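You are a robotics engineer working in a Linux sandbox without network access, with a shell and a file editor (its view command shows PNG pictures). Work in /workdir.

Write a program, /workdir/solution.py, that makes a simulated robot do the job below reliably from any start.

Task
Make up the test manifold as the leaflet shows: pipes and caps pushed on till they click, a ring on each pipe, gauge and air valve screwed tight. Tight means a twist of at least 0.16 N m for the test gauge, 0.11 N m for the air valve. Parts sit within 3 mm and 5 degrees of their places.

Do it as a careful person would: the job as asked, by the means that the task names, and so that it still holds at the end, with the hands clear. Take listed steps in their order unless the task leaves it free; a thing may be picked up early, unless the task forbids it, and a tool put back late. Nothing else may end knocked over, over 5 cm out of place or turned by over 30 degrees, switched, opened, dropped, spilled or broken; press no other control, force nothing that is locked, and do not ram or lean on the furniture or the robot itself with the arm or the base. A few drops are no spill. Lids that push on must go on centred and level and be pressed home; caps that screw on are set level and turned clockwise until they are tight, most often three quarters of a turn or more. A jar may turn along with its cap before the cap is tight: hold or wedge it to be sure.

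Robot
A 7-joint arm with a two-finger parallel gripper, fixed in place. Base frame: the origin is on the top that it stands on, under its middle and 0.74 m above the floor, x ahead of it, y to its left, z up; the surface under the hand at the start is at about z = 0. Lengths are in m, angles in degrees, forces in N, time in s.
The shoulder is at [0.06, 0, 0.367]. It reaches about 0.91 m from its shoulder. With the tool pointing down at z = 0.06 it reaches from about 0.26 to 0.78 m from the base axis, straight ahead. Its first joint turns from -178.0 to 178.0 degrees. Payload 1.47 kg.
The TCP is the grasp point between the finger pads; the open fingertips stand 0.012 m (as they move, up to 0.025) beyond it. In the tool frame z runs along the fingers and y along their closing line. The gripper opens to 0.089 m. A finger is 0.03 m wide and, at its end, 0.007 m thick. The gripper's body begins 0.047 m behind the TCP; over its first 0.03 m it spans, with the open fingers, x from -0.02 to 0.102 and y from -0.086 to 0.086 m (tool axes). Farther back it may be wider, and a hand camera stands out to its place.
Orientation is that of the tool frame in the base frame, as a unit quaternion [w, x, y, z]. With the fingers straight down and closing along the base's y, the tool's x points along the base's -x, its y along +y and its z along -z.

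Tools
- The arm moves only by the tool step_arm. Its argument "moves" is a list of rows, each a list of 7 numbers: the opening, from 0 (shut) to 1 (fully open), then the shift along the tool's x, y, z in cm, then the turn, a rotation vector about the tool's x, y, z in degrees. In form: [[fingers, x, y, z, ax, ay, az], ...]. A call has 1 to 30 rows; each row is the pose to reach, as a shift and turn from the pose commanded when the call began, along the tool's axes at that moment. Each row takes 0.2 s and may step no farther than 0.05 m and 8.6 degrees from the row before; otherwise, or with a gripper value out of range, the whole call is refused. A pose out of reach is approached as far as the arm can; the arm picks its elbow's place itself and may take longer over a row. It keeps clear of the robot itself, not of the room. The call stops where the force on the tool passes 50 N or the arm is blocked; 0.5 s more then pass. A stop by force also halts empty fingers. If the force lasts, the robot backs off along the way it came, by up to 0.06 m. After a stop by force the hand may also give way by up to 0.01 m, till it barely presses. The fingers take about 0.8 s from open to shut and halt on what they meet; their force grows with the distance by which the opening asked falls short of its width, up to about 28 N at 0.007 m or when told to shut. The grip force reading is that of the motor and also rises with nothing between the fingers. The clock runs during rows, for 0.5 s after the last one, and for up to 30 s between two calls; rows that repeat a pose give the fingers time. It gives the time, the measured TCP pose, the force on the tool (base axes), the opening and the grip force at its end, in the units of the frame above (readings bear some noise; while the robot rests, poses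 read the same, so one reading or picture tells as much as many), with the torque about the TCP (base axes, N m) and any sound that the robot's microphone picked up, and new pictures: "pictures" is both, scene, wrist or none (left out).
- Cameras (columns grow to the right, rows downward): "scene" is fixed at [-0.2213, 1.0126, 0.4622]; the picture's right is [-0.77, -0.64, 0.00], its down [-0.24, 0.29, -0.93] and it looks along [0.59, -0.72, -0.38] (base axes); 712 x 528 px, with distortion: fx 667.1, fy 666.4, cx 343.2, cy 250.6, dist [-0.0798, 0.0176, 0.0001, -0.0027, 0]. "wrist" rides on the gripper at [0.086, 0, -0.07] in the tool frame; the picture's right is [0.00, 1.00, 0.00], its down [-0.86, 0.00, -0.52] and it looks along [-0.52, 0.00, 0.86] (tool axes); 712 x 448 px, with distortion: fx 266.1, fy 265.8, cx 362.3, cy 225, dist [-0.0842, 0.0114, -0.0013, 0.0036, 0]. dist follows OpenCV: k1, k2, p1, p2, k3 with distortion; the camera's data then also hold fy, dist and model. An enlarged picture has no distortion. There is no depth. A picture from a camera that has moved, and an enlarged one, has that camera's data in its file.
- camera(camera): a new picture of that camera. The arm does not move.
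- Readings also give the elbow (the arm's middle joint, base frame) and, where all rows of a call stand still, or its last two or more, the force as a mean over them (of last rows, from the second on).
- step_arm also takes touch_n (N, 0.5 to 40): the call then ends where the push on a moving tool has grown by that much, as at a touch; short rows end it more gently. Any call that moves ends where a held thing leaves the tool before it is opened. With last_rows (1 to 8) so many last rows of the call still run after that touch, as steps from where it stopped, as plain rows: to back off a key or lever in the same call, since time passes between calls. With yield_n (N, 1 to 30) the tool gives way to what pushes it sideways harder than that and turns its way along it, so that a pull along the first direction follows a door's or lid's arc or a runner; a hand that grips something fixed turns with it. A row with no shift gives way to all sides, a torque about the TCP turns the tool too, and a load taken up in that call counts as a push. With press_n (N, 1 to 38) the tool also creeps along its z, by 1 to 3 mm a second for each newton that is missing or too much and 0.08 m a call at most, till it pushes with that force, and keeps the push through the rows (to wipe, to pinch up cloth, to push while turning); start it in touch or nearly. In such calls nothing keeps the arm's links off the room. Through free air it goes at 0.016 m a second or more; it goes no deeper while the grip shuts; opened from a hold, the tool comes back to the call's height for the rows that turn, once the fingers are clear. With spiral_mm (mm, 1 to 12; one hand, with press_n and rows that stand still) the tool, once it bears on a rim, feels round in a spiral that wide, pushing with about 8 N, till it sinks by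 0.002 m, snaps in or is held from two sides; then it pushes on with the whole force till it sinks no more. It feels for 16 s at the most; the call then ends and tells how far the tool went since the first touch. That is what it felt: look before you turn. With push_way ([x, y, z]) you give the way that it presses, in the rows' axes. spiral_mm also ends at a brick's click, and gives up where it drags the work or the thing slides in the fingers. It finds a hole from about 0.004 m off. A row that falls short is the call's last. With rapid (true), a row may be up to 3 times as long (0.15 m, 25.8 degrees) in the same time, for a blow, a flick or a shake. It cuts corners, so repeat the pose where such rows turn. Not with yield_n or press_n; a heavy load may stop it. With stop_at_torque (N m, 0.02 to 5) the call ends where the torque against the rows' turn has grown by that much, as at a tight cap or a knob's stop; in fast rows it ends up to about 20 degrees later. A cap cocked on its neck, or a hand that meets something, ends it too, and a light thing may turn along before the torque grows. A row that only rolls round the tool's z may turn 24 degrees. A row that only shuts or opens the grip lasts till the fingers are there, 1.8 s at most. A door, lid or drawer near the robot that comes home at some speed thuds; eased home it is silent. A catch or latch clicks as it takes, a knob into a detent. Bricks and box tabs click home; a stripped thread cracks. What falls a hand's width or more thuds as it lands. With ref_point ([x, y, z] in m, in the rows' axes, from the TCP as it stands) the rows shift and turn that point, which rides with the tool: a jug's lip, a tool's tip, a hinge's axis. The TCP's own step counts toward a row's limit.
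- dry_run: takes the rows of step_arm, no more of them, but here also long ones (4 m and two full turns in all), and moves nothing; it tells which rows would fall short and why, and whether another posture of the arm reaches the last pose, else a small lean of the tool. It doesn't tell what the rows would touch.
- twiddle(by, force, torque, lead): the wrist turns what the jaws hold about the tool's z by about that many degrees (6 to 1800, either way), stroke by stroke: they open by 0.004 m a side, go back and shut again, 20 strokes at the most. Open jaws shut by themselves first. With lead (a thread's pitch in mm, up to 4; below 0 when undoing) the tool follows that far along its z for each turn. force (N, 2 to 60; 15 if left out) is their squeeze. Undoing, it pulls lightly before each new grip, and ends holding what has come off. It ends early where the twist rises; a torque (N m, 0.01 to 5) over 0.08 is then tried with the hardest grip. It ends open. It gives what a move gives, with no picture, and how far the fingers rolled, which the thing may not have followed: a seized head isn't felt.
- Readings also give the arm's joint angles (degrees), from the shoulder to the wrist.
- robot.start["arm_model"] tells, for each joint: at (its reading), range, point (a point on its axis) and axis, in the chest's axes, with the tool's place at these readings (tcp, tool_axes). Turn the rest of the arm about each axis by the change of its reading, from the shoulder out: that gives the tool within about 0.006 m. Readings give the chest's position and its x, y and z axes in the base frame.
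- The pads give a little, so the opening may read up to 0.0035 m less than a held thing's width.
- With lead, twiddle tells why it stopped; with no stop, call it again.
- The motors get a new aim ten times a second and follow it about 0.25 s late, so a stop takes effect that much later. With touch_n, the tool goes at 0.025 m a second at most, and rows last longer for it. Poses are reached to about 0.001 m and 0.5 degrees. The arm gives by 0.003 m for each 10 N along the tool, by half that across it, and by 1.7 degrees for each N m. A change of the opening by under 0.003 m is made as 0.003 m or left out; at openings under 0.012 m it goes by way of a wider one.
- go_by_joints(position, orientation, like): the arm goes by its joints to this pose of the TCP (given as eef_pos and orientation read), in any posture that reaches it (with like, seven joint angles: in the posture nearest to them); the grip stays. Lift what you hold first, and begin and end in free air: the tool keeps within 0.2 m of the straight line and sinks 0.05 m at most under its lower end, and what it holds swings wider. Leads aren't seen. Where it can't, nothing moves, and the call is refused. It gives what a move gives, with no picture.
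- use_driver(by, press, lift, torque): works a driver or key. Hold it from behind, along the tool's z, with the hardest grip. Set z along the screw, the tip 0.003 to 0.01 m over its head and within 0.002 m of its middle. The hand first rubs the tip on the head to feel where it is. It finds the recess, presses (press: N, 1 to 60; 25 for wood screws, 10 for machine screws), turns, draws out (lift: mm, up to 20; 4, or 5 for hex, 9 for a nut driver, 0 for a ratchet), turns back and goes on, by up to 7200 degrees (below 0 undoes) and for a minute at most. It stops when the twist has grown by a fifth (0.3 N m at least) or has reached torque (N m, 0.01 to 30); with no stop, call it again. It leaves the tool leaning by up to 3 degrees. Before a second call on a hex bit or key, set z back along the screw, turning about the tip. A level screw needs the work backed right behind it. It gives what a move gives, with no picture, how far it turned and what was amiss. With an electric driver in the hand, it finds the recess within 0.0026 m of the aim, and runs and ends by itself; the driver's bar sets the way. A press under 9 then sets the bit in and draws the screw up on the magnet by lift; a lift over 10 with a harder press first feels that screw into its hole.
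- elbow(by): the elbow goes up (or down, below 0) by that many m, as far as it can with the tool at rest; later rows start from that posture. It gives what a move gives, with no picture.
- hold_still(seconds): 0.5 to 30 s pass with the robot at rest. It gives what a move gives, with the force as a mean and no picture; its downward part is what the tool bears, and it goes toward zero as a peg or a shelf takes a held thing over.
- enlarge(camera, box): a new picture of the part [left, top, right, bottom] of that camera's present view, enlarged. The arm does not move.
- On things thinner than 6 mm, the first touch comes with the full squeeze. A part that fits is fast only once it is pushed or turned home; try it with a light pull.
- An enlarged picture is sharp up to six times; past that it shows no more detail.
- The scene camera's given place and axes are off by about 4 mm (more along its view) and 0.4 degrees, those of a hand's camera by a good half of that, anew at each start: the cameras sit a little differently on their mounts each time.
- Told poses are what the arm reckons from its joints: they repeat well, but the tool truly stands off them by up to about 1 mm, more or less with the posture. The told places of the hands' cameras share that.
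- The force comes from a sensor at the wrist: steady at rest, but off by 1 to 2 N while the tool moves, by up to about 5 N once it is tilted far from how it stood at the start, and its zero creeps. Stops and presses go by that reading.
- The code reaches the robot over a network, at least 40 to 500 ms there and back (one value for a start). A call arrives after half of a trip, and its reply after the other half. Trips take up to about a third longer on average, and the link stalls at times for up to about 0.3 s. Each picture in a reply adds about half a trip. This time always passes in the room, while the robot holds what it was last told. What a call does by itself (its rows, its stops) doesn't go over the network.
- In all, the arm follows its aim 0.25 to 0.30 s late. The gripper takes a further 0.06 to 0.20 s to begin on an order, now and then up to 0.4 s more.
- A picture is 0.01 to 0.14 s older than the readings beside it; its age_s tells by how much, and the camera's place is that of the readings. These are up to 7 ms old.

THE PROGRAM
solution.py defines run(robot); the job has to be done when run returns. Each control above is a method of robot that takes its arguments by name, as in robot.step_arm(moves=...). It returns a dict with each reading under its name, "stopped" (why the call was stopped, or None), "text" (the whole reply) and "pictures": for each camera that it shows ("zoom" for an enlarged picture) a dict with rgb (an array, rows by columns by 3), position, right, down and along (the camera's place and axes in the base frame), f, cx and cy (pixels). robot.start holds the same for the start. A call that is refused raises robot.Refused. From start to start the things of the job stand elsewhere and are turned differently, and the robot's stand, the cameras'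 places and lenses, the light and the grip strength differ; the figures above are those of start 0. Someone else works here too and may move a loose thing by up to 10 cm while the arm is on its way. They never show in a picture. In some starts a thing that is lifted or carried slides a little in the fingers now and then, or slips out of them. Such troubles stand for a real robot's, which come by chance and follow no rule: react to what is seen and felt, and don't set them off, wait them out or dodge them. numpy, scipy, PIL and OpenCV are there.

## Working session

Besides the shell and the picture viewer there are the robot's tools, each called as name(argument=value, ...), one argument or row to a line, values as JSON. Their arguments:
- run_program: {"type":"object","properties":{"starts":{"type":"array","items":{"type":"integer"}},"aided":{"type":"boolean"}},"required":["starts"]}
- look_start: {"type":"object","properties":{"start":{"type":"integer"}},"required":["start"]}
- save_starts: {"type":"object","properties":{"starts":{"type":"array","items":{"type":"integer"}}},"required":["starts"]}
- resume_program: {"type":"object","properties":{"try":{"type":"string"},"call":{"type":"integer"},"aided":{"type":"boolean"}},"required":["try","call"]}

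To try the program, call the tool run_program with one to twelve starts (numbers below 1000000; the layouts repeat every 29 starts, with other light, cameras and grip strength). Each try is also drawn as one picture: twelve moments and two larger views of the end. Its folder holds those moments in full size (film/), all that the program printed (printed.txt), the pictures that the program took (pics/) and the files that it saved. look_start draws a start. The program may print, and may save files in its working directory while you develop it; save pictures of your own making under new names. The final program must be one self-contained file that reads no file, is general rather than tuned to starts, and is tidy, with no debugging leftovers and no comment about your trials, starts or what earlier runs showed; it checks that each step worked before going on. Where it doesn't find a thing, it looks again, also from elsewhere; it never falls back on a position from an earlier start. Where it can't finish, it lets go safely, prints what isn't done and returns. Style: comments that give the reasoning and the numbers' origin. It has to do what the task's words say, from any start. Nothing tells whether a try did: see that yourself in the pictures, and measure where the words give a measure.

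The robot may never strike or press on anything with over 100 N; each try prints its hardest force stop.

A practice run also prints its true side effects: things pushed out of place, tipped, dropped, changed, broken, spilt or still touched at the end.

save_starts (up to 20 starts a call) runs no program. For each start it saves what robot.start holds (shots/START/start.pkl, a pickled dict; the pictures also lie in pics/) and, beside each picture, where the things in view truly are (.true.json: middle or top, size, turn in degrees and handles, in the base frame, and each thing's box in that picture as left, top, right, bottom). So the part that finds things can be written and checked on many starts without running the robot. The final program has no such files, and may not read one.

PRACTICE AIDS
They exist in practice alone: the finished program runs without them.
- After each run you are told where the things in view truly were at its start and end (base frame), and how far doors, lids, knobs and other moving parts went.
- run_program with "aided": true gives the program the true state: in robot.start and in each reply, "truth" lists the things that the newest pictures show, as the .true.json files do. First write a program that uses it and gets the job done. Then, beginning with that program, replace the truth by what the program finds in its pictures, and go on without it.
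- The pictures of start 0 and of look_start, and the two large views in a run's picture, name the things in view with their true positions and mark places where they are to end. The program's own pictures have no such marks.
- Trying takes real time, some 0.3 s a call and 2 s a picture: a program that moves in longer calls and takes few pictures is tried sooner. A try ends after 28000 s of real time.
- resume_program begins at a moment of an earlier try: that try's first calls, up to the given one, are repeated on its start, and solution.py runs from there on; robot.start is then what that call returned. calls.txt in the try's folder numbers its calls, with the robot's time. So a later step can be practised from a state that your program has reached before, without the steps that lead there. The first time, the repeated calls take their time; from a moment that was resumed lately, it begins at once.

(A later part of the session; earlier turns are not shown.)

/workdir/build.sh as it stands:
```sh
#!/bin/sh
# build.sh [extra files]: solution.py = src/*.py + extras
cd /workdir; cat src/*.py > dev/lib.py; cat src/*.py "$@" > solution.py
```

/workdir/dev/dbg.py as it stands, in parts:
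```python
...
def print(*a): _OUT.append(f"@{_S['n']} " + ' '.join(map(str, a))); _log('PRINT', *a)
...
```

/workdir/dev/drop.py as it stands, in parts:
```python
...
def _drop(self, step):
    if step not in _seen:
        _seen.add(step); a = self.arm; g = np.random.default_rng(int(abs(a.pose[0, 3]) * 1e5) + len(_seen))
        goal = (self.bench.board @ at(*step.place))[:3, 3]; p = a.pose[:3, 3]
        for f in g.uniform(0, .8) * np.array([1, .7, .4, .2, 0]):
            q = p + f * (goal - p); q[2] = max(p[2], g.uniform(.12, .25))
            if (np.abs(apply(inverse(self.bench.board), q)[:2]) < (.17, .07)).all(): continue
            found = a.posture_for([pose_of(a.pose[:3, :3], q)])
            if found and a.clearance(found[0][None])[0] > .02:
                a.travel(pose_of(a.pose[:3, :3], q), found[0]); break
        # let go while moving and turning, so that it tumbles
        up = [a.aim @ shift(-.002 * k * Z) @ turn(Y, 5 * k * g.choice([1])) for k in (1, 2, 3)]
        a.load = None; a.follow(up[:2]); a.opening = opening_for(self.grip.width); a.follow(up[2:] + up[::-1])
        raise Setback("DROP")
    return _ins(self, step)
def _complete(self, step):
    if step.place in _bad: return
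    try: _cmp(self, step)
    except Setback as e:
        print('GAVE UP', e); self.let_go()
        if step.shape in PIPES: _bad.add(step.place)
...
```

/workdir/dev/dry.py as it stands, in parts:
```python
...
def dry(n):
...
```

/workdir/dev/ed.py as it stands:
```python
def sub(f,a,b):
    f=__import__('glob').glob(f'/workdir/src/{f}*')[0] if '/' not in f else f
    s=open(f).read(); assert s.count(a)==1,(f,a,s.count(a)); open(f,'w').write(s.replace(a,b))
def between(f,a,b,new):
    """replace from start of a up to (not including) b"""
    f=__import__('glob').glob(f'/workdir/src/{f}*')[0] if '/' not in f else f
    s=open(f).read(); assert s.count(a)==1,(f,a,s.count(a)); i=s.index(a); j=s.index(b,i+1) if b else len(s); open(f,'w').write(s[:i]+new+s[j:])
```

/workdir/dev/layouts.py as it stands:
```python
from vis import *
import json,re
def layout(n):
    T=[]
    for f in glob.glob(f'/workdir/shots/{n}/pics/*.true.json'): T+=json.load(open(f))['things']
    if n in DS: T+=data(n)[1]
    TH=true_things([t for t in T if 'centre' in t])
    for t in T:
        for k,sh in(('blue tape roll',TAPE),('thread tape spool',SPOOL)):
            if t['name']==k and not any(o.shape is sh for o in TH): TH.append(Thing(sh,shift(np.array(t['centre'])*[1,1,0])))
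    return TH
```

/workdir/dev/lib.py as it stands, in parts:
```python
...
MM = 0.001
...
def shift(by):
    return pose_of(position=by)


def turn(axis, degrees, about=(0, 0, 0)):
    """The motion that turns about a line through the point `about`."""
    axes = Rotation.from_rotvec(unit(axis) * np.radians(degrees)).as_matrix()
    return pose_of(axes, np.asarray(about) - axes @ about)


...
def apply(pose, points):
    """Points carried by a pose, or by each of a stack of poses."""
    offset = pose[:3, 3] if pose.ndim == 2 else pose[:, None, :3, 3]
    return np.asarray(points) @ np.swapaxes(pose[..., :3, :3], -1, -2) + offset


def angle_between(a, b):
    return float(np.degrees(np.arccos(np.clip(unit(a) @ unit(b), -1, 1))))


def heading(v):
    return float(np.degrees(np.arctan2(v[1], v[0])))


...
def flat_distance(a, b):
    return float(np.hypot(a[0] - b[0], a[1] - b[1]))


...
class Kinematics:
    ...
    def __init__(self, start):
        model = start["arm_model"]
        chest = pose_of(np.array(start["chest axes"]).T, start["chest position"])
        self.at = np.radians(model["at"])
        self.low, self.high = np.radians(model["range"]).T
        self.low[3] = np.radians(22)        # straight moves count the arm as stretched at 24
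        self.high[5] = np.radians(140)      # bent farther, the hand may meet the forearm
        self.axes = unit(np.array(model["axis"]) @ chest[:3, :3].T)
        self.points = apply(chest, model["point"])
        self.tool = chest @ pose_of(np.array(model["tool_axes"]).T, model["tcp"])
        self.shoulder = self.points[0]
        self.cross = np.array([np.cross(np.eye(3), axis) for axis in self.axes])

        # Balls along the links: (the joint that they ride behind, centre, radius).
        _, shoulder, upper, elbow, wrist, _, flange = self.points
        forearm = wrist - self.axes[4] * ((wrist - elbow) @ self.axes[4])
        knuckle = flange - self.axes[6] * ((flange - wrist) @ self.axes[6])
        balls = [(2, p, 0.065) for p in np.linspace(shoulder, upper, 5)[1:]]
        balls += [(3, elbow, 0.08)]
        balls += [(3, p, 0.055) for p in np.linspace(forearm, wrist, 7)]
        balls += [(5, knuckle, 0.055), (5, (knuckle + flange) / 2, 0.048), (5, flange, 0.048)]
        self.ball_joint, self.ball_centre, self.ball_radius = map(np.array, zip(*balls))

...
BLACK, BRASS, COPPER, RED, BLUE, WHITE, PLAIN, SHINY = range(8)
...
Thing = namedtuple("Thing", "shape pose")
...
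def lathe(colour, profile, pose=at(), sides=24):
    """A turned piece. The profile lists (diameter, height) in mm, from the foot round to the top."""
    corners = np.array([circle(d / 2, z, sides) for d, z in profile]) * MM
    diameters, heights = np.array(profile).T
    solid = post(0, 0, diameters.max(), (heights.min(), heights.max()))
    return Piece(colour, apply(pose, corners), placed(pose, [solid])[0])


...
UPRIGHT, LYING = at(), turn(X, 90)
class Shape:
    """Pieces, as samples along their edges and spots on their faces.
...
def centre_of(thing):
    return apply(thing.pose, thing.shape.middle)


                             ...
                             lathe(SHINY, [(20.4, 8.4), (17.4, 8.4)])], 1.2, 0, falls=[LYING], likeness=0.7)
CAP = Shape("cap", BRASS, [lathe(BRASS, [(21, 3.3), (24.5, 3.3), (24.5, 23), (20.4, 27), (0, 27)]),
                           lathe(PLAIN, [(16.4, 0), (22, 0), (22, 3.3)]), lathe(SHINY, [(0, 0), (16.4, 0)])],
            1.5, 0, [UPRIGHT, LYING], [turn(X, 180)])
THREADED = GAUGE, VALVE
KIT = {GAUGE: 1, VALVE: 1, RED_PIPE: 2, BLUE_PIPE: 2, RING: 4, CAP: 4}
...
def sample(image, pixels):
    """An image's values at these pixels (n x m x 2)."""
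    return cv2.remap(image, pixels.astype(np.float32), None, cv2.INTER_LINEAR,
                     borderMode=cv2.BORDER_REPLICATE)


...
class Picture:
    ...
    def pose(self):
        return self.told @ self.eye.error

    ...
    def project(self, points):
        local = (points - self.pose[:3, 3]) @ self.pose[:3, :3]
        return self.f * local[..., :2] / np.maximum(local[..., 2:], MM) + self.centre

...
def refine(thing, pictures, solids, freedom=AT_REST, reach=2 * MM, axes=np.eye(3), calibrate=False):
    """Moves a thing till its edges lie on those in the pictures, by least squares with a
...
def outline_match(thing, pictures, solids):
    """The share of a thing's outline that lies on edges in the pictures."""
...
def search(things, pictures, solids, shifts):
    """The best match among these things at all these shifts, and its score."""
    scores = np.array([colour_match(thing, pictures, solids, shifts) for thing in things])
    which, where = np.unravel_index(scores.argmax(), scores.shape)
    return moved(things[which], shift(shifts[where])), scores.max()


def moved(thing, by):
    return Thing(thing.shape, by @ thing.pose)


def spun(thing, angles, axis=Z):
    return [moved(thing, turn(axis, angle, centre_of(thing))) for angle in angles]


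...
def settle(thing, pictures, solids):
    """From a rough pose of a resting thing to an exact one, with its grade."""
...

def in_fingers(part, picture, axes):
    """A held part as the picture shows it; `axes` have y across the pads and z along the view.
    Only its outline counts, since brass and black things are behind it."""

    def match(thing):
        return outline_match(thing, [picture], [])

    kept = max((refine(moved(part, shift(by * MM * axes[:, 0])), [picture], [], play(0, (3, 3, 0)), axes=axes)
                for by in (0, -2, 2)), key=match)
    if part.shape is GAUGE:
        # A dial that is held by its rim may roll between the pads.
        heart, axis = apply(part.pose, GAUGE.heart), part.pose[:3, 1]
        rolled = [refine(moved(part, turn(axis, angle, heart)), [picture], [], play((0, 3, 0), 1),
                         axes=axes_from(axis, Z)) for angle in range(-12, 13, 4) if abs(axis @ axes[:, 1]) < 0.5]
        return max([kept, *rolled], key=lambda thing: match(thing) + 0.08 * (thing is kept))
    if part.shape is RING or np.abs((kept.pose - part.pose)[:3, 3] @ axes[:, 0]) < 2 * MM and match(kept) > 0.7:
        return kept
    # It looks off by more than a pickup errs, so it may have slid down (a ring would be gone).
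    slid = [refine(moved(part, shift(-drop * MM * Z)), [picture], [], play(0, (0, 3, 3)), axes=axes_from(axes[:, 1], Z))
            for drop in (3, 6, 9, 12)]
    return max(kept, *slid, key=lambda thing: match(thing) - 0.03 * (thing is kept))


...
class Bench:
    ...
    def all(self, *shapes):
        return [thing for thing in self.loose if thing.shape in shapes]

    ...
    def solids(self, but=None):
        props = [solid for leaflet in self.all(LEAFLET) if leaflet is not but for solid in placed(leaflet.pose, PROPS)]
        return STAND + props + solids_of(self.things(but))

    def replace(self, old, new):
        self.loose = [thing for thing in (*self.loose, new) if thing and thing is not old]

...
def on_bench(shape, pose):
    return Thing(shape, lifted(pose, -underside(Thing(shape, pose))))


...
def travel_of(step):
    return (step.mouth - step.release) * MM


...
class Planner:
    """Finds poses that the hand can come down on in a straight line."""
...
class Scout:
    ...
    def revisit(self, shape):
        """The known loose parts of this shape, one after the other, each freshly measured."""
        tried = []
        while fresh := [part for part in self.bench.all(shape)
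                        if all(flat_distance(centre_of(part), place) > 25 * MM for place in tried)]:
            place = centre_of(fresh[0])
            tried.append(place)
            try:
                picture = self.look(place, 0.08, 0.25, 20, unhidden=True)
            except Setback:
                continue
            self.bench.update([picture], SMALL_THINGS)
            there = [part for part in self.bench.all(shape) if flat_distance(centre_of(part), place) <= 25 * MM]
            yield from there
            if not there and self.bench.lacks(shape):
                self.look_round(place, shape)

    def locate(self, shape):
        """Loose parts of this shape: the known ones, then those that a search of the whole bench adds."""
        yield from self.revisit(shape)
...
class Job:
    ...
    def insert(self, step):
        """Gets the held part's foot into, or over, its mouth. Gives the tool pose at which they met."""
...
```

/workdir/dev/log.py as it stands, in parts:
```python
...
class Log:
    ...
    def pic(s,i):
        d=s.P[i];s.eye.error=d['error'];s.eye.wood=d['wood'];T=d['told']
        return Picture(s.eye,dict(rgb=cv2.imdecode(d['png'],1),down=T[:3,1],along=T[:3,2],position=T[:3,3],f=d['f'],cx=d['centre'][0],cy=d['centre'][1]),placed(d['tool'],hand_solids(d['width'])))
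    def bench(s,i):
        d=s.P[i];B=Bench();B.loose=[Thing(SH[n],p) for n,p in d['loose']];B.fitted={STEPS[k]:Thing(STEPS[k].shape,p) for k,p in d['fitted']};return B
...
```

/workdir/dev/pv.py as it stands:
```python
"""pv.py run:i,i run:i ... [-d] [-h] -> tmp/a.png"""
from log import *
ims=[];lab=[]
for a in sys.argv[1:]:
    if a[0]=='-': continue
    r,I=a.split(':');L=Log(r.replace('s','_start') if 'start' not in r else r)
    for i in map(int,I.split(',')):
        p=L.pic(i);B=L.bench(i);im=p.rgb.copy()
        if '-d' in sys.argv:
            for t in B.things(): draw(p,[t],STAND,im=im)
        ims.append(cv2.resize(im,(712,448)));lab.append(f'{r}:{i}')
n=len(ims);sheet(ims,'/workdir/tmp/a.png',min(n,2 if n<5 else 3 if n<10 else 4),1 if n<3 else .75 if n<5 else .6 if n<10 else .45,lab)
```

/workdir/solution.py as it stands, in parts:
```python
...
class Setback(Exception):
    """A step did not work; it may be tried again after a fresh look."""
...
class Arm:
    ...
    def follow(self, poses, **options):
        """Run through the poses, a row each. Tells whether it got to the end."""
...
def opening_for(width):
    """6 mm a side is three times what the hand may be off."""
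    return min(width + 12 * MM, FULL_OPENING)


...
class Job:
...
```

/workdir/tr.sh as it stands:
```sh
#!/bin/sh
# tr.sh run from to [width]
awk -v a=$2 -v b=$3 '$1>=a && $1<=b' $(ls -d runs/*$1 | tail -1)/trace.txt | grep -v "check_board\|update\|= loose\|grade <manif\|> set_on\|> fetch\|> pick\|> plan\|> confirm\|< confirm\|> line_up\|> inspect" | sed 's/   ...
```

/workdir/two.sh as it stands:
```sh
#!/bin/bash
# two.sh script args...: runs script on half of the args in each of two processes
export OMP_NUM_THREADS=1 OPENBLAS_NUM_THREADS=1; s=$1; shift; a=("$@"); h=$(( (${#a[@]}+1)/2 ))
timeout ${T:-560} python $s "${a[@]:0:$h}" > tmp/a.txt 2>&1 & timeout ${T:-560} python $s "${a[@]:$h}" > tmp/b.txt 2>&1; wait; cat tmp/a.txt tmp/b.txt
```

```bash
cd /workdir && PYTHONPATH=dev python - <<'EOF'
from ed import *
sub('55','''def in_fingers(part, picture, axes):''','''def right_way_round(cap, picture, solids):
    """A cap's ends are alike in outline, but its collar has 2.5 times the brass's share
    of blue, and its shining crown 1.6 times at the most. An end out of sight counts as 2."""

    def paleness(thing):
        sketch = picture.sketch(thing, solids)
        if min((sketch.colours == colour).sum() for colour in (PLAIN, BRASS)) < 12:
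            return 2
        red, _, blue = sample(picture.tones, picture.project(apply(thing.pose, sketch.spots))[None])[0].T
        collar, body = (np.median((blue - red)[sketch.colours == colour]) for colour in (PLAIN, BRASS))
        return np.exp(collar - body)

    return max([cap, *spun(cap, [180], cap.pose[:3, 1])], key=paleness)


def in_fingers(part, picture, axes):''')
sub('80','''            there = [part for part in self.bench.all(shape) if flat_distance(centre_of(part), place) <= 25 * MM]
            yield from there
''','''            there = [part for part in self.bench.all(shape) if flat_distance(centre_of(part), place) <= 25 * MM]
            for part in there:
                if shape is CAP and (turned := right_way_round(part, picture, self.bench.solids(part))) is not part:
                    self.bench.replace(part, turned)
                    part = turned
                yield part
''')
EOF
./build.sh dev/dbg.py dev/drop.py
cat > tmp/r8.py <<'EOF'
import sys; sys.path.insert(0,'dev')
from log import *
def mk(bore,col,h): return Shape("cap", BRASS, [lathe(BRASS, [(col, h), (24.5, h), (24.5, 23), (20.4, 27), (0, 27)]),lathe(PLAIN, [(16.4, 0), (col, 0), (col, h)]), lathe(bore, [(0, 0), (16.4, 0)])],1.5, 0)
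V=[mk(SHINY,22,3.3),mk(BRASS,22,3.3),mk(SHINY,22.5,4),mk(BRASS,22.5,4)]
def pale(u,p,sol):
    k=p.sketch(u,sol)
    if (k.colours==PLAIN).sum()<12: return 0
    r,_,b=sample(p.tones,p.project(apply(u.pose,k.spots))[None])[0].T
    return np.exp(np.median((b-r)[k.colours==PLAIN])-np.median((b-r)[k.colours==BRASS]))
for r,I in (('025_start1',(223,237,251,252,291,313,331,367,289)),('025_start4',(375,394,392)),('025_start2',(322,323,343)),('025_start0',(217,)),('023_start48',(98,105)),('023_start54',(79,))):
    L=Log(r)
    for i in I:
        p=L.pic(i);B=L.bench(i if i==252 else i+1);t=min(B.all(CAP),key=lambda t:np.linalg.norm(p.project(centre_of(t)[None])[0]-p.size/2));sol=B.solids(t)
        u=right_way_round(t,p,sol);o=[]
        for sh in V:
            m,v=settle(Thing(sh,u.pose),[p],sol);o.append('%.2f(o%.2f)'%(m,outline_match(v,[p],sol)))
        print(r,i,'tilt %.0f'%angle_between(u.pose[:3,2],Z),'flip' if u is not t else '','pale %.2f %.2f'%(pale(u,p,sol),pale(spun(u,[180],u.pose[:3,1])[0],p,sol)),*o)
EOF
export OMP_NUM_THREADS=1 OPENBLAS_NUM_THREADS=1; timeout 500 python tmp/r8.py
```

```text
025_start1 223 tilt 0  pale 0.00 1.01 0.41(o0.57) 0.42(o0.57) 0.41(o0.62) 0.41(o0.62)
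025_start1 237 tilt 0  pale 0.00 1.10 0.55(o0.97) 0.55(o0.97) 0.45(o0.97) 0.45(o0.97)
025_start1 251 tilt 180 flip pale 2.42 0.00 0.30(o0.65) 0.38(o0.65) 0.39(o0.83) 0.46(o0.83)
025_start1 252 tilt 180 flip pale 2.45 0.00 0.36(o0.61) 0.39(o0.61) 0.48(o0.82) 0.51(o0.82)
025_start1 291 tilt 180 flip pale 2.38 0.00 0.42(o0.70) 0.47(o0.69) 0.53(o0.89) 0.63(o0.88)
025_start1 313 tilt 180 flip pale 2.27 0.00 0.29(o0.69) 0.44(o0.69) 0.40(o0.87) 0.50(o0.87)
025_start1 331 tilt 180 flip pale 2.12 0.00 0.28(o0.42) 0.30(o0.42) 0.31(o0.45) 0.34(o0.45)
025_start1 367 tilt 180 flip pale 2.31 0.00 0.34(o0.59) 0.37(o0.59) 0.33(o0.49) 0.37(o0.49)
025_start1 289 tilt 90  pale 2.17 1.10 0.87(o0.92) 0.87(o0.92) 0.92(o0.99) 0.92(o0.99)
025_start4 375 tilt 180 flip pale 2.15 0.00 0.69(o0.93) 0.72(o0.94) 0.67(o0.97) 0.77(o0.96)
025_start4 394 tilt 180 flip pale 2.07 0.00 0.66(o0.93) 0.70(o0.92) 0.63(o0.95) 0.67(o0.95)
025_start4 392 tilt 90  pale 2.14 0.74 0.66(o0.91) 0.66(o0.91) 0.60(o0.94) 0.60(o0.94)
025_start2 322 tilt 90  pale 2.08 0.93 0.65(o0.80) 0.59(o0.79) 0.75(o0.87) 0.74(o0.88)
025_start2 323 tilt 90  pale 2.05 0.89 0.65(o0.71) 0.65(o0.71) 0.77(o0.82) 0.77(o0.82)
025_start2 343 tilt 90  pale 2.04 0.94 0.72(o0.83) 0.57(o0.83) 0.77(o0.86) 0.63(o0.86)
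025_start0 217 tilt 90  pale 1.85 1.69 0.45(o0.53) 0.45(o0.53) 0.56(o0.82) 0.57(o0.82)
023_start48 98 tilt 0  pale 0.00 0.82 0.79(o0.83) 0.79(o0.83) 0.73(o0.82) 0.73(o0.82)
023_start48 105 tilt 0  pale 0.00 0.74 0.81(o0.89) 0.81(o0.89) 0.83(o0.89) 0.83(o0.89)
023_start54 79 tilt 0  pale 0.00 1.38 0.88(o0.96) 0.88(o0.96) 0.85(o0.91) 0.85(o0.91)
```

```bash
cd /workdir && PYTHONPATH=dev python - <<'EOF'
from ed import *
between('35','CAP = Shape("cap"','THREADED = ','''CAP = Shape("cap", BRASS, [lathe(BRASS, [(22.5, 3.6), (24.5, 3.6), (24.5, 23), (20.4, 27), (0, 27)]),
                           lathe(PLAIN, [(16.4, 0), (22.5, 0), (22.5, 3.6)]), lathe(BRASS, [(0, 0), (16.4, 0)])],
            1.5, 0, [UPRIGHT, LYING], [turn(X, 180)])
''')
sub('55','''but its collar has 2.5 times the brass's share
    of blue, and its shining crown 1.6 times at the most. An end out of sight counts as 2."""''','''but its collar has over twice the brass's share of
    blue, and its shining crown 1.4 times at the most. An end out of sight counts as between."""''')
sub('55','            return 2\n','            return 1.7\n')
sub('55','''    return max([cap, *spun(cap, [180], cap.pose[:3, 1])], key=paleness)
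''','''    def aligned(thing):
        """The bench is as pale as a collar, so the ends are placed by their edges alone."""
        along = 3 * MM * thing.pose[:3, 2] * (1, 1, 0)
        return max((refine(moved(thing, shift(by)), [picture], solids) for by in (0 * along, along, -along)),
                   key=lambda fit: outline_match(fit, [picture], solids))

    return max(map(aligned, [cap, *spun(cap, [180], cap.pose[:3, 1])]), key=paleness)
''')
sub('80','''                if shape is CAP and (turned := right_way_round(part, picture, self.bench.solids(part))) is not part:
                    self.bench.replace(part, turned)
                    part = turned
                yield part
''','''                exact = right_way_round(part, picture, self.bench.solids(part)) if shape is CAP else Thing(*part)
                self.bench.replace(part, exact)
                yield exact
''')
sub('80',"if shape is CAP else Thing(*part)","if shape is CAP else part")
sub('60','''        self.loose = [thing for thing in (*self.loose, new) if thing and thing is not old]''','''        self.loose = [thing for thing in self.loose if thing is not old] + ([new] if new else [])''')
s=open('tmp/r8.py').read().replace("V=[mk(SHINY,22,3.3),mk(BRASS,22,3.3),mk(SHINY,22.5,4),mk(BRASS,22.5,4)]","V=[CAP]").replace("'flip' if u is not t else ''","'flip' if u.pose[:3,2]@t.pose[:3,2]<0 else ''");open('tmp/r8.py','w').write(s)
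EOF
./build.sh dev/dbg.py dev/drop.py
export OMP_NUM_THREADS=1 OPENBLAS_NUM_THREADS=1; timeout 500 python tmp/r8.py | cut -c4- | paste - - ; for a in "025_start0 731 772" "025_start2 1246 1288" "025_start2 1421 1464"; do ./tr.sh $a 150 | grep "INHAND\|^[0-9. ]*plan\|sink [0-9-]\|spiral\|<ring"; done
```

```text
_start1 223 tilt 0  pale 0.00 1.01 0.45(o0.62)	_start1 237 tilt 0  pale 0.00 1.02 0.46(o0.97)
_start1 251 tilt 180 flip pale 2.53 0.00 0.48(o0.80)	_start1 252 tilt 180 flip pale 2.53 0.00 0.52(o0.76)
_start1 291 tilt 180 flip pale 2.58 0.00 0.55(o0.85)	_start1 313 tilt 180 flip pale 2.54 0.00 0.52(o0.84)
_start1 331 tilt 180 flip pale 2.83 0.00 0.34(o0.46)	_start1 367 tilt 180 flip pale 2.81 0.00 0.37(o0.55)
_start1 289 tilt 90  pale 2.27 1.11 0.87(o0.96)	_start4 375 tilt 180 flip pale 2.39 0.00 0.70(o0.97)
_start4 394 tilt 180 flip pale 2.26 0.00 0.72(o0.96)	_start4 392 tilt 90  pale 2.19 0.77 0.66(o0.95)
_start2 322 tilt 90  pale 2.11 0.97 0.74(o0.86)	_start2 323 tilt 90  pale 2.13 0.87 0.76(o0.79)
_start2 343 tilt 90  pale 1.95 1.08 0.63(o0.89)	_start0 217 tilt 90 flip pale 2.13 1.08 0.76(o0.80)
_start48 98 tilt 0  pale 0.00 0.90 0.72(o0.83)	_start48 105 tilt 0  pale 0.00 0.87 0.80(o0.89)
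_start54 79 tilt 0  pale 1.58 1.23 0.85(o0.92)	
755 grade <ring [190.9 346.1 0. ] tilt0.0 yaw-0.0> 0.76
765 < sink 0.001
766 . 2r [0.14 0. 0. ] {'press_n': 8, 'spiral_mm': 4} [390.3 294.5 187.4] F [ 0. -0.5 6.2] Tz 0.03 w 20.0 STOP  2: it sank and bears again, or is held
2425.8 plan ((1.637 P[108.5 320.7 27.2]z[-0. -0. -1.]x120 G20 [ 0. 0. 1000.]) None)
2436.1 <ring [108.8 320.9 0. ] tilt0.0 yaw-0.0> 0.75
2455.9 sink 0.002
2463.5 2r [ 0.14 0. -0. ] {'press_n': 8, 'spiral_mm': 4} [290.2 246.5 188.1] F [-1.1 -2.5 7.1] Tz 0.03 w 20.0 STOP  2: it sank and bears again, or is 
2752.4 plan ((2.070 P[169.8 462.3 30.2]z[ 0. 0.26 -0.97]x-90 G20 [ -0. 0. 1000.]) None)
2759.1 <ring [169.6 458.4 0. ] tilt0.0 yaw-0.0> 0.62
2779.8 sink 0.002
2788.8 2r [0.14 0. 0. ] {'press_n': 8, 'spiral_mm': 4} [207.2 286.9 193.3] F [ 0.1 -2.2 7.5] Tz -0.03 w 20.4 STOP  2: it sank and bears again, or is h
```

```bash
cd /workdir && cat > dev/rs.py <<'EOF'
"""rs.py 023 025..: outcome of each slip_over, by part"""
import sys,glob,re,collections
C=collections.Counter();bad=[]
for r in sys.argv[1:]:
  for f in sorted(glob.glob(f'/workdir/runs/{r}_*/trace.txt')):
    cur=None
    for l in open(f):
        if '. pic' in l: pic=l.split('. pic')[1].split()[0]
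        if '> slip_over' in l: cur=[l.split('[')[1].split(' (')[0].split()[-1],'straight',l.split()[0],pic,re.search(r'z\[.*?\]',l)[0]]
        elif cur and 'spiral_mm' in l: cur[1]='spiral'
        elif cur and ('< slip_over' in l or '! slip_over' in l):
            k=(cur[0],cur[1],'True' in l);C[k]+=1
            if cur[1]=='spiral' and cur[0]=='ring': bad.append(f"{f.split('/')[3].replace('_start','s')}:{cur[3]} @{cur[2]} {k[2]} {cur[4]}")
            cur=None
print(sorted(C.items()));print(*bad,sep='\n')
EOF
python dev/rs.py 021 023 025; ./tr.sh 025_start0 758 772 190 | grep -v "sight_in\|> sink\|> holds"; cd dev;  export OMP_NUM_THREADS=1; cat hv.py | head -20
```

```text
[(('cap', 'spiral', False), 14), (('cap', 'spiral', True), 17), (('cap', 'straight', True), 44), (('pipe', 'straight', True), 67), (('ring', 'spiral', False), 5), (('ring', 'spiral', True), 14), (('ring', 'straight', True), 50)]
021s13:78 @483 True z[-0.  0. -1.]
021s14:82 @467 True z[ 0.  0. -1.]
021s14:87 @493 True z[-0.  0. -1.]
021s14:92 @520 True z[ 0.  0. -1.]
021s15:71 @462 False z[ 0. -0. -1.]
021s15:86 @518 True z[-0. -0. -1.]
021s17:73 @457 True z[-0.  0. -1.]
023s49:57 @393 True z[ 0.  0. -1.]
023s50:115 @621 True z[ 0.  0. -1.]
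023s51:69 @457 True z[-0. -0. -1.]
023s52:90 @566 True z[ 0. -0. -1.]
023s52:95 @593 False z[ 0. -0. -1.]
023s53:88 @549 True z[ 0.93  0.25 -0.26]
023s54:66 @454 True z[-0. -0. -1.]
025s0:133 @764 False z[ 0.  0. -1.]
025s2:237 @1279 False z[-0.  0. -1.]
025s2:276 @1455 False z[-0.18 -0.18 -0.97]
025s2:291 @1512 True z[ 0.  0. -1.]
025s4:279 @1222 True z[-0. -0. -1.]
758 . 2r [ 0.14 0. -0. ] [190.7 346. 27. ] F [1.1 0.2 0.1] Tz 0.01 w 20.4 
759 . 7r [ 0.14 -7. -0. ] [190.8 346. 97.3] F [ 1.3 -0.1 -0.1] Tz 0.0 w 20.4 
759 < fetch None
759 > insert [ring (25, 40)]
760 . J[ 68 -9 2 146 0 43 -6] [191.3 347.5 218.2] F [1.2 0.3 0.4] Tz 0.01 w 20.4 
761 . J[ 39 4 3 132 0 44 -138] [390.7 295.5 219.2] F [ 0.8 0.4 -0.2] Tz 0.02 w 20.4 
762 . 2r [ 0.14 -0. -0. ] [390.2 295.3 218.7] F [0.9 0.4 0.1] Tz 0.01 w 20.4 
763 . pic 133 [245, 195, 480, 343]
764 . 2r [ 0.14 -0.02 0.05] [391. 294.4 218.7] F [0.6 0.5 0.2] Tz 0.01 w 20.4 
764 < line_up P[391.5 294.6 194.2]z[ 0. 0. -1.]x180
764 > slip_over [ring (25, 40)] P[391.5 294.6 194.2]z[ 0. 0. -1.]x180 4
765 . 30r [0.14 4.76 0. ] {'touch_n': 4} [390.9 294.7 193.3] F [ 1.1 -0.2 0.4] Tz 0.02 w 20.4 STOP  18: touch 
765 < sink 0.001
766 . 2r [0.14 0. 0. ] {'press_n': 8, 'spiral_mm': 4} [390.3 294.5 187.4] F [ 0. -0.5 6.2] Tz 0.03 w 20.0 STOP  2: it sank and bears again, or is held from two sides 
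767 . 4r [ 0.14 -0.15 0. ] [390.3 294.4 187.5] F [ 1.8 0.4 -2.2] Tz 0.02 w 20.0 
768 . 4r [ 0.14 -0.15 0. ] [390.7 294.9 190.5] F [ 1.5 0.5 -0.1] Tz 0.01 w 20.0 
768 < holds_fast False
768 < slip_over False
769 . 4r [ 0.14 -2.87 0. ] [390.4 294.5 219.2] F [ 1.2 -0.1 -0.4] Tz 0.0 w 20.0 
770 . pic 134 [210, 0, 572, 228]
770 ! insert the ring does not go on
770 ! set_on the ring does not go on
770 PRINT ring: the ring does not go on
770 > regroup [ring (25, 40)]
770 > clear_hand ring
771 . 2r [ 0.14 -1. 0. ] [390.4 294.5 229.6] F [ 0.9 0.2 -0.2] Tz 0.01 w 20.0 
771 > put_down ring (0.004 P[149.5 440.1 27. ]z[ 0. -0. -1.]x75 G20 [ 0. 0. 1000.])
772 . J[ 38 -3 4 127 0 55 -139] [389.7 295.1 289.3] F [ 0.8 0.3 -0.3] Tz 0.0 w 20.0 
"""hv.py run:i:shape ... in-hand views with fitted part (and colour map with -c)"""
from log import *
ims=[];lab=[]
for a in sys.argv[1:]:
    if a[0]=='-': continue
    r,i,s=a.split(':');i=int(i);L=Log(r.replace('s','_start'));p=L.pic(i);sh=getattr(lib,s)
    t=Thing(sh,L.P[i]['tool']@inverse(L.P[i+1]['grip'][0]));B=L.bench(i)
    im=draw(p,[t],[],scale=1.01);draw(p,B.things(),solids_of([t]),scale=1.01,im=im,col=(255,0,255));ims.append(im);lab.append(a)
    if '-c' in sys.argv: ims.append(cmap(p));lab.append(f'{colour_match(t,[p],[])[0]:.2f} {outline_match(t,[p],[]):.2f}')
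n=len(ims);sheet(ims,'/workdir/tmp/a.png',2 if n<5 else 4 if '-c' in sys.argv or n>9 else 3,.75 if n<5 else .5,lab)
```

```bash
cd /workdir && cat > tmp/r9.py <<'EOF'
import sys,glob,re,collections,numpy as np
np.set_printoptions(suppress=True,linewidth=200)
R=collections.defaultdict(list)
v=lambda s:np.array(s.split(),float)
for r in ('018','021','023','025'):
  for f in sorted(glob.glob(f'/workdir/runs/{r}_*/trace.txt')):
    cur=None
    for l in open(f):
        if '> slip_over' in l:
            m=re.search(r'P\[(.*?)\]z\[(.*?)\]x(-?\d+)',l);cur=dict(n=l.split('[')[1].split(' (')[0].split()[-1],m=v(m[1]),z=v(m[2]),h=np.radians(float(m[3])),t=None,s=None)
        elif cur and "touch_n" in l and cur['t'] is None: cur['t']=v(l.split('} [')[1].split(']')[0])
        elif cur and 'spiral_mm' in l: cur['s']=v(l.split('} [')[1].split(']')[0]);cur['F']=v(l.split('F [')[1].split(']')[0])
        elif cur and '< slip_over' in l:
            c,s=np.cos(cur['h']),np.sin(cur['h']);M=np.array([[c,s,0],[s,-c,0],[0,0,1]])
            if cur['z'][2]<-.95: R[cur['n'],cur['s'] is not None,'True' in l].append(np.r_[M@(cur['t']-cur['m']),M@(cur['s']-cur['m']) if cur['s'] is not None else [0,0,0]])
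            cur=None
for k,a in sorted(R.items()):
    a=np.array(a);print(k,len(a),'mean',a.mean(0).round(2),'sd',a.std(0).round(2))
for k in (('ring',True,True),('ring',True,False)): print(k,*np.array(R[k]).round(1).tolist(),sep='\n')
EOF
python tmp/r9.py
```

```text
('cap', False, True) 34 mean [ -0.13  -0.13 -18.95   0.     0.     0.  ] sd [0.34 0.3  5.29 0.   0.   0.  ]
('cap', True, False) 14 mean [ 0.21  0.09  0.17  1.46 -0.07  0.09] sd [0.35 0.32 0.23 3.71 2.09 0.23]
('cap', True, True) 11 mean [ -0.1   -0.07  -1.43  -0.43   0.   -25.65] sd [ 0.3   0.26  0.54  1.63  0.42 15.2 ]
('pipe', False, True) 61 mean [ -0.07   0.05 -16.35   0.     0.     0.  ] sd [0.32 0.27 0.7  0.   0.   0.  ]
('ring', False, True) 45 mean [  0.03  -0.02 -20.57   0.     0.     0.  ] sd [0.36 0.18 6.   0.   0.   0.  ]
('ring', True, False) 5 mean [ 0.33 -0.01 -0.94  0.22 -0.11 -6.46] sd [0.21 0.18 0.55 0.83 0.26 1.38]
('ring', True, True) 13 mean [  0.19   0.08  -1.05   0.23  -0.1  -69.01] sd [ 0.39  0.31  0.67  1.1   0.32 17.02]
('ring', True, True)
[-0.1, -0.1, -0.8, 0.6, -0.7, -74.1]
[0.2, 0.7, -0.3, 1.4, 0.1, -74.0]
[0.8, -0.1, -2.9, 1.9, 0.2, -74.1]
[0.3, 0.1, -1.0, 0.6, -0.7, -73.5]
[-0.0, 0.3, -1.2, -1.4, -0.5, -10.1]
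[-0.6, 0.3, -1.3, -1.3, -0.2, -74.5]
[0.1, 0.3, -0.4, 0.6, -0.1, -75.1]
[0.9, -0.1, -1.0, 1.0, 0.2, -73.3]
[-0.1, -0.0, -0.5, -0.6, 0.2, -73.2]
[-0.1, 0.3, -1.0, -1.2, 0.2, -74.5]
[0.3, 0.2, -1.9, -0.8, 0.1, -74.2]
[0.6, -0.3, -0.9, 1.6, -0.1, -73.8]
[0.2, -0.6, -0.5, 0.4, -0.1, -72.7]
('ring', True, False)
[0.5, -0.2, 0.1, -0.4, -0.3, -6.2]
[0.0, 0.2, -1.2, -1.1, 0.0, -8.7]
[0.6, 0.1, -0.9, 1.2, -0.1, -6.8]
[0.3, 0.1, -1.5, 0.6, -0.5, -6.2]
[0.3, -0.3, -1.2, 0.7, 0.3, -4.4]
```

```bash
cd /workdir && PYTHONPATH=dev python - <<'EOF'
from ed import *
between('70','''    """The poses over the origin in which''','''def travel_of(step):''','''    """The poses over the origin in which a part may be left; on its thread it would topple."""
    rests = [rest for rest in (*shape.rests, *shape.falls) if not (shape in THREADED and rest is UPRIGHT)]
    return [on_bench(shape, turn(Z, yaw) @ rest @ turn(Z, roll) @ shift(-shape.middle)).pose
            for rest in rests for roll in range(0, 360, shape.fold or 15) for yaw in range(0, 360, 30)]


''')
EOF
./build.sh dev/dbg.py dev/drop.py
./tr.sh 025_start1 43 50 170 | grep -v " 2r "; ./tr.sh 025_start1 68 77 170 | grep -v " 2r \[ *[0-9.]* -\?0. -\?0. *\] *\[.*w 6"| grep -v "look\|circle"; ./tr.sh 025_start1 1128 1137 170 | grep -v " 2r "| grep -v "look\|circle\|regroup\|clear_h"; cd dev; export OMP_NUM_THREADS=1; python pv.py 025s1:12,13,14,223,224,226 -d
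```

```text
44 . J[-57 35 -2 111 1 35 34] [ 340.1 -466.5 94. ] F [-0.3 -0.1 -0.3] Tz 0.01 w 64.0 
46 . pic 12 [237, 124, 457, 263]
46 grade <test gauge [ 373.8 -506.6 12. ] tilt90.0 yaw-139.7> 0.69
48 . 5r [0.72 7. 0. ] {'touch_n': 5} [ 340.4 -467.5 43.5] F [-0.6 -0.3 0.9] Tz -0.01 w 64.0 STOP  4: touch 
49 . 7r [ 0.72 -7. 0. ] [ 340.1 -467.3 113.6] F [-0.1 0. -0.4] Tz 0.02 w 64.0 
49 ! pick the hand was stopped on its way down to the test gauge
49 ! fetch the hand was stopped on its way down to the test gauge
49 PRINT test gauge: the hand was stopped on its way down to the test gauge
49 > regroup [test gauge (-65, 40)]
49 > clear_hand test gauge
50 . 10r [ 0.72 -10. -0. ] [ 340.2 -467.7 213.7] F [-0.2 0.1 -0.5] Tz -0.01 w 64.0 
50 > find_board
50 > sees_board [ 370.3 -349. -0. ] 0.250 0.450
50 > look [ 370.3 -349. -0. ] 0.250 0.450
69 . pic 18 [223, 35, 496, 207]
69 < plan ((0.567 P[ 393.5 -479. 24.3]z[ 0. 0. -1.]x-39 G52 [ -0. -0. 1000.]) (1.231 P[ 564. -129.2 24.3]z[-0. -0. -1.]x-165 G52 [ 0. 0. 1000.]))
71 . J[-56 40 2 100 -2 40 -15] [ 393.2 -479.1 94.8] F [-0.3 -0.1 -0.1] Tz 0.01 w 64.0 
73 . pic 19 [284, 137, 457, 246]
73 grade <test gauge [ 424. -521.2 12. ] tilt90.0 yaw-144.0> 0.90
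74 . 2r [ 0.72 -0. 0.02] [ 392.9 -479.2 95. ] F [-0.4 -0.1 -0.2] Tz 0.01 w 64.0 
75 . 5r [0.72 7. 0. ] {'touch_n': 5} [ 393. -479.4 24.6] F [-0.4 0.5 -0.2] Tz 0.02 w 64.0 
76 . 2r [0.5 0. 0. ] [ 392.9 -479.5 24.8] F [-0.5 0.5 0. ] Tz 0.01 w 50.0 
77 . 7r [ 0.5 -7. 0. ] [ 392.8 -479.3 94.6] F [-0.6 -0.1 -0.2] Tz 0.01 w 44.1 STOP  7: the held thing left the tool 
77 ! pick the part slipped out of the fingers
77 ! fetch the part slipped out of the fingers
77 PRINT test gauge: the part slipped out of the fingers
77 > regroup [test gauge (-65, 40)]
77 > clear_hand test gauge
2508.5 J[-70 -6 -6 147 -1 51 0] [ 141.9 -309.4 189.3] F [-0.3 -0.6 0.6] Tz -0.01 w 0.0 
2509.8 pic 223 [230, 39, 495, 205]
2509.8 plan ((0.052 P[ 157.2 -296.7 27.4]z[ 0. -0. -1.]x-150 G24 [ -0. 0. 1000.]) None)
2515.3 J[-67 4 -5 161 2 15 77] [ 157.3 -296.2 97. ] F [-0.6 -0.6 1. ] Tz 0.01 w 36.7 
2516.6 pic 224 [300, 175, 419, 250]
2516.6 <cap [ 157.3 -304. -0. ] tilt0.0 yaw-0.0> 0.64
2521.9 5r [ 0.41 7. -0. ] {'touch_n': 5} [ 157.9 -304.2 48.4] F [-0.5 -0.4 2.1] Tz 0.0 w 36.7 STOP  4: touch 
2524.1 7r [ 0.41 -7. 0. ] [ 157.3 -302.8 118.6] F [-0.7 -0.2 0.7] Tz 0.0 w 36.7 
2524.1 pick the hand was stopped on its way down to the cap
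2524.1 fetch the hand was stopped on its way down to the cap
2524.1 cap: the hand was stopped on its way down to the cap
```

View /workdir/tmp/a.png

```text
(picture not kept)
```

```bash
cd /workdir && python - <<'EOF'
s=open('dev/drop.py').read()
s=s.replace("        a.load = None; a.follow(up[:2]); a.opening = opening_for(self.grip.width); a.follow(up[2:] + up[::-1])\n","        a.load = None; ok = a.follow(up[:2]); a.opening = opening_for(self.grip.width); a.follow(up[2:] + up[::-1] if ok else [a.aim] * 2)\n")
s=s.replace("raise Setback(\"DROP\")","raise Setback(\"D\")")
s+='''_mr = Job.make_room; _none = {}
def _make_room(self, shape):
    try: return _mr(self, shape)
    except Setback as e:
        k = shape, len(self.bench.fitted); _none[k] = _none.get(k, 0) + 1
        if _none[k] > 1: self.scout.sweeps = 1; _none[k] = 0; raise _Quit(e)
        raise
class _Quit(Exception): pass
Job.make_room = _make_room
'''
s=s.replace("    except Setback as e:\n        print('GAVE UP'","    except (Setback, _Quit) as e:\n        print('GAVE UP'")
open('dev/drop.py','w').write(s)
EOF
./build.sh dev/dbg.py dev/drop.py; T=400 ./two.sh dev/dry.py 1 7 12 16 22 27 | tail -20;  export OMP_NUM_THREADS=1 OPENBLAS_NUM_THREADS=1; timeout 300 python tmp/r5.py 025s4:16-19:GAUGE | tail -1
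```

```text
  File "/workdir/dev/lib.py", line 1785, in fetch
    for part in self.scout.locate(step.shape):
                ~~~~~~~~~~~~~~~~~^^^^^^^^^^^^
  File "/workdir/dev/lib.py", line 1621, in locate
    yield from self.revisit(shape)
  File "/workdir/dev/lib.py", line 1613, in revisit
    exact = right_way_round(part, picture, self.bench.solids(part)) if shape is CAP else part
            ~~~~~~~~~~~~~~~^^^^^^^^^^^^^^^^^^^^^^^^^^^^^^^^^^^^^^^^
  File "/workdir/dev/lib.py", line 1084, in right_way_round
    return max(map(aligned, [cap, *spun(cap, [180], cap.pose[:3, 1])]), key=paleness)
  File "/workdir/dev/lib.py", line 1081, in aligned
    return max((refine(moved(thing, shift(by)), [picture], solids) for by in (0 * along, along, -along)),
               key=lambda fit: outline_match(fit, [picture], solids))
  File "/workdir/dev/lib.py", line 1081, in <genexpr>
    return max((refine(moved(thing, shift(by)), [picture], solids) for by in (0 * along, along, -along)),
                ~~~~~~^^^^^^^^^^^^^^^^^^^^^^^^^^^^^^^^^^^^^^^^^^^^
  File "/workdir/dev/lib.py", line 907, in refine
    eye = pictures[0].eye
          ^^^^^^^^^^^^^^^
AttributeError: 'NoneType' object has no attribute 'eye'
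plan (np.float64(1.0), 0.024) 1.1
```

```bash
cd /workdir && head -5 dev/dry.py | cut -c1-160; python - <<'EOF'
L=open('/workdir/dev/dry.py').read().split('\n');i=next(i for i,l in enumerate(L) if 'import *' in l);L.insert(i+1,'lib.right_way_round=lambda c,*a:c');open('/workdir/dev/dry.py','w').write('\n'.join(L))
EOF
T=400 ./two.sh dev/dry.py 1 7 12 16 22 27 | tail -8
```

```text
"""whole job with a kinematic fake robot and perfect vision: dry.py layout..."""
from log import *
from layouts import layout
import time,traceback,os
np.set_printoptions(suppress=True,linewidth=200)
1 60s 100 joint moves
7 38s 99 joint moves
12 30s 99 joint moves
16 35s 92 joint moves
22 44s 113 joint moves
```

```bash
cd /workdir && cat tmp/b.txt; export OMP_NUM_THREADS=1 OPENBLAS_NUM_THREADS=1; timeout -s INT 200 python dev/dry.py 27 2>&1 | grep -v "\^\|~~" | tail -22 | cut -c1-170
```

```text
16 35s 92 joint moves
22 44s 113 joint moves
Traceback (most recent call last):
  File "/workdir/dev/dry.py", line 68, in <module>
    for n in sys.argv[1:]: dry(int(n))
  File "/workdir/dev/dry.py", line 64, in dry
    try: J.complete(st)
  File "/workdir/dev/lib.py", line 2008, in complete
    self.fetch(step)
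  File "/workdir/dev/lib.py", line 1786, in fetch
    pickup, lay_down = self.planner.plan(part, step)
  File "/workdir/dev/lib.py", line 1486, in plan
    serves = self.direct(laid, step)
  File "/workdir/dev/lib.py", line 1446, in direct
    for pickup in self.pickups(part):
  File "/workdir/dev/lib.py", line 1406, in workable
    heapq.heappush(queue, (cost + tests[0](reaches[index]), index, tests[1:]))
  File "/workdir/dev/lib.py", line 1393, in room
    gap, height = np.min([np.min(hand_clearance(solids, poses, opening), axis=1) for poses, opening in (
  File "/workdir/dev/lib.py", line 322, in hand_clearance
    return ((distance_to(solids, centres, 0.05) - balls[:, 3]).min(-1),
  File "/workdir/dev/lib.py", line 279, in distance_to
    extent = np.abs(pose[:3, :3]) @ half
KeyboardInterrupt
```

```bash
cd /workdir && cat > tmp/r10.py <<'EOF'
import sys; sys.path.insert(0,'dev')
import lib,time
from lib import *
d=Planner.direct
def dd(s,part,step,any_way=False):
    t=time.time();r=d(s,part,step,any_way);print(part.shape.name,step.place,(centre_of(part)*1000).round(),'tilt%.0f'%angle_between(part.pose[:3,2],Z),'h%.0f'%heading(part.pose[:3,2]),'y',part.pose[2,1].round(1),r and round(r.cost,1),'%.0fs'%(time.time()-t),flush=True);return r
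Planner.direct=dd
exec(open('dev/dry.py').read())
EOF
export OMP_NUM_THREADS=1 OPENBLAS_NUM_THREADS=1; timeout 150 python tmp/r10.py 27 2>&1 | cut -c1-100 > tmp/a.txt; wc -l tmp/a.txt; head -8 tmp/a.txt; tail -8 tmp/a.txt
```

```text
17 tmp/a.txt
test gauge (-65, 40) [515.  17.  12.] tilt90 h9 y 1.0 None 4s
test gauge (-65, 40) [119. 420.  12.] tilt90 h-90 y 1.0 None 9s
test gauge (-65, 40) [119. 420.  12.] tilt90 h-60 y 1.0 None 9s
test gauge (-65, 40) [119. 420.  12.] tilt90 h-30 y 1.0 None 8s
test gauge (-65, 40) [119. 420.  12.] tilt90 h-0 y 1.0 None 7s
test gauge (-65, 40) [119. 420.  12.] tilt90 h30 y 1.0 None 8s
test gauge (-65, 40) [119. 420.  12.] tilt90 h60 y 1.0 None 9s
test gauge (-65, 40) [119. 420.  12.] tilt90 h90 y 1.0 None 9s
test gauge (-65, 40) [119. 420.  12.] tilt90 h150 y 1.0 None 9s
test gauge (-65, 40) [119. 420.  12.] tilt90 h180 y 1.0 None 8s
test gauge (-65, 40) [119. 420.  12.] tilt90 h-150 y 1.0 None 8s
test gauge (-65, 40) [119. 420.  12.] tilt90 h-120 y 1.0 None 8s
test gauge (-65, 40) [ 79. 620.  12.] tilt90 h-90 y 1.0 None 8s
test gauge (-65, 40) [ 79. 620.  12.] tilt90 h-60 y 1.0 None 9s
test gauge (-65, 40) [ 79. 620.  12.] tilt90 h-30 y 1.0 None 9s
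test gauge (-65, 40) [ 79. 620.  12.] tilt90 h-0 y 1.0 None 8s
```

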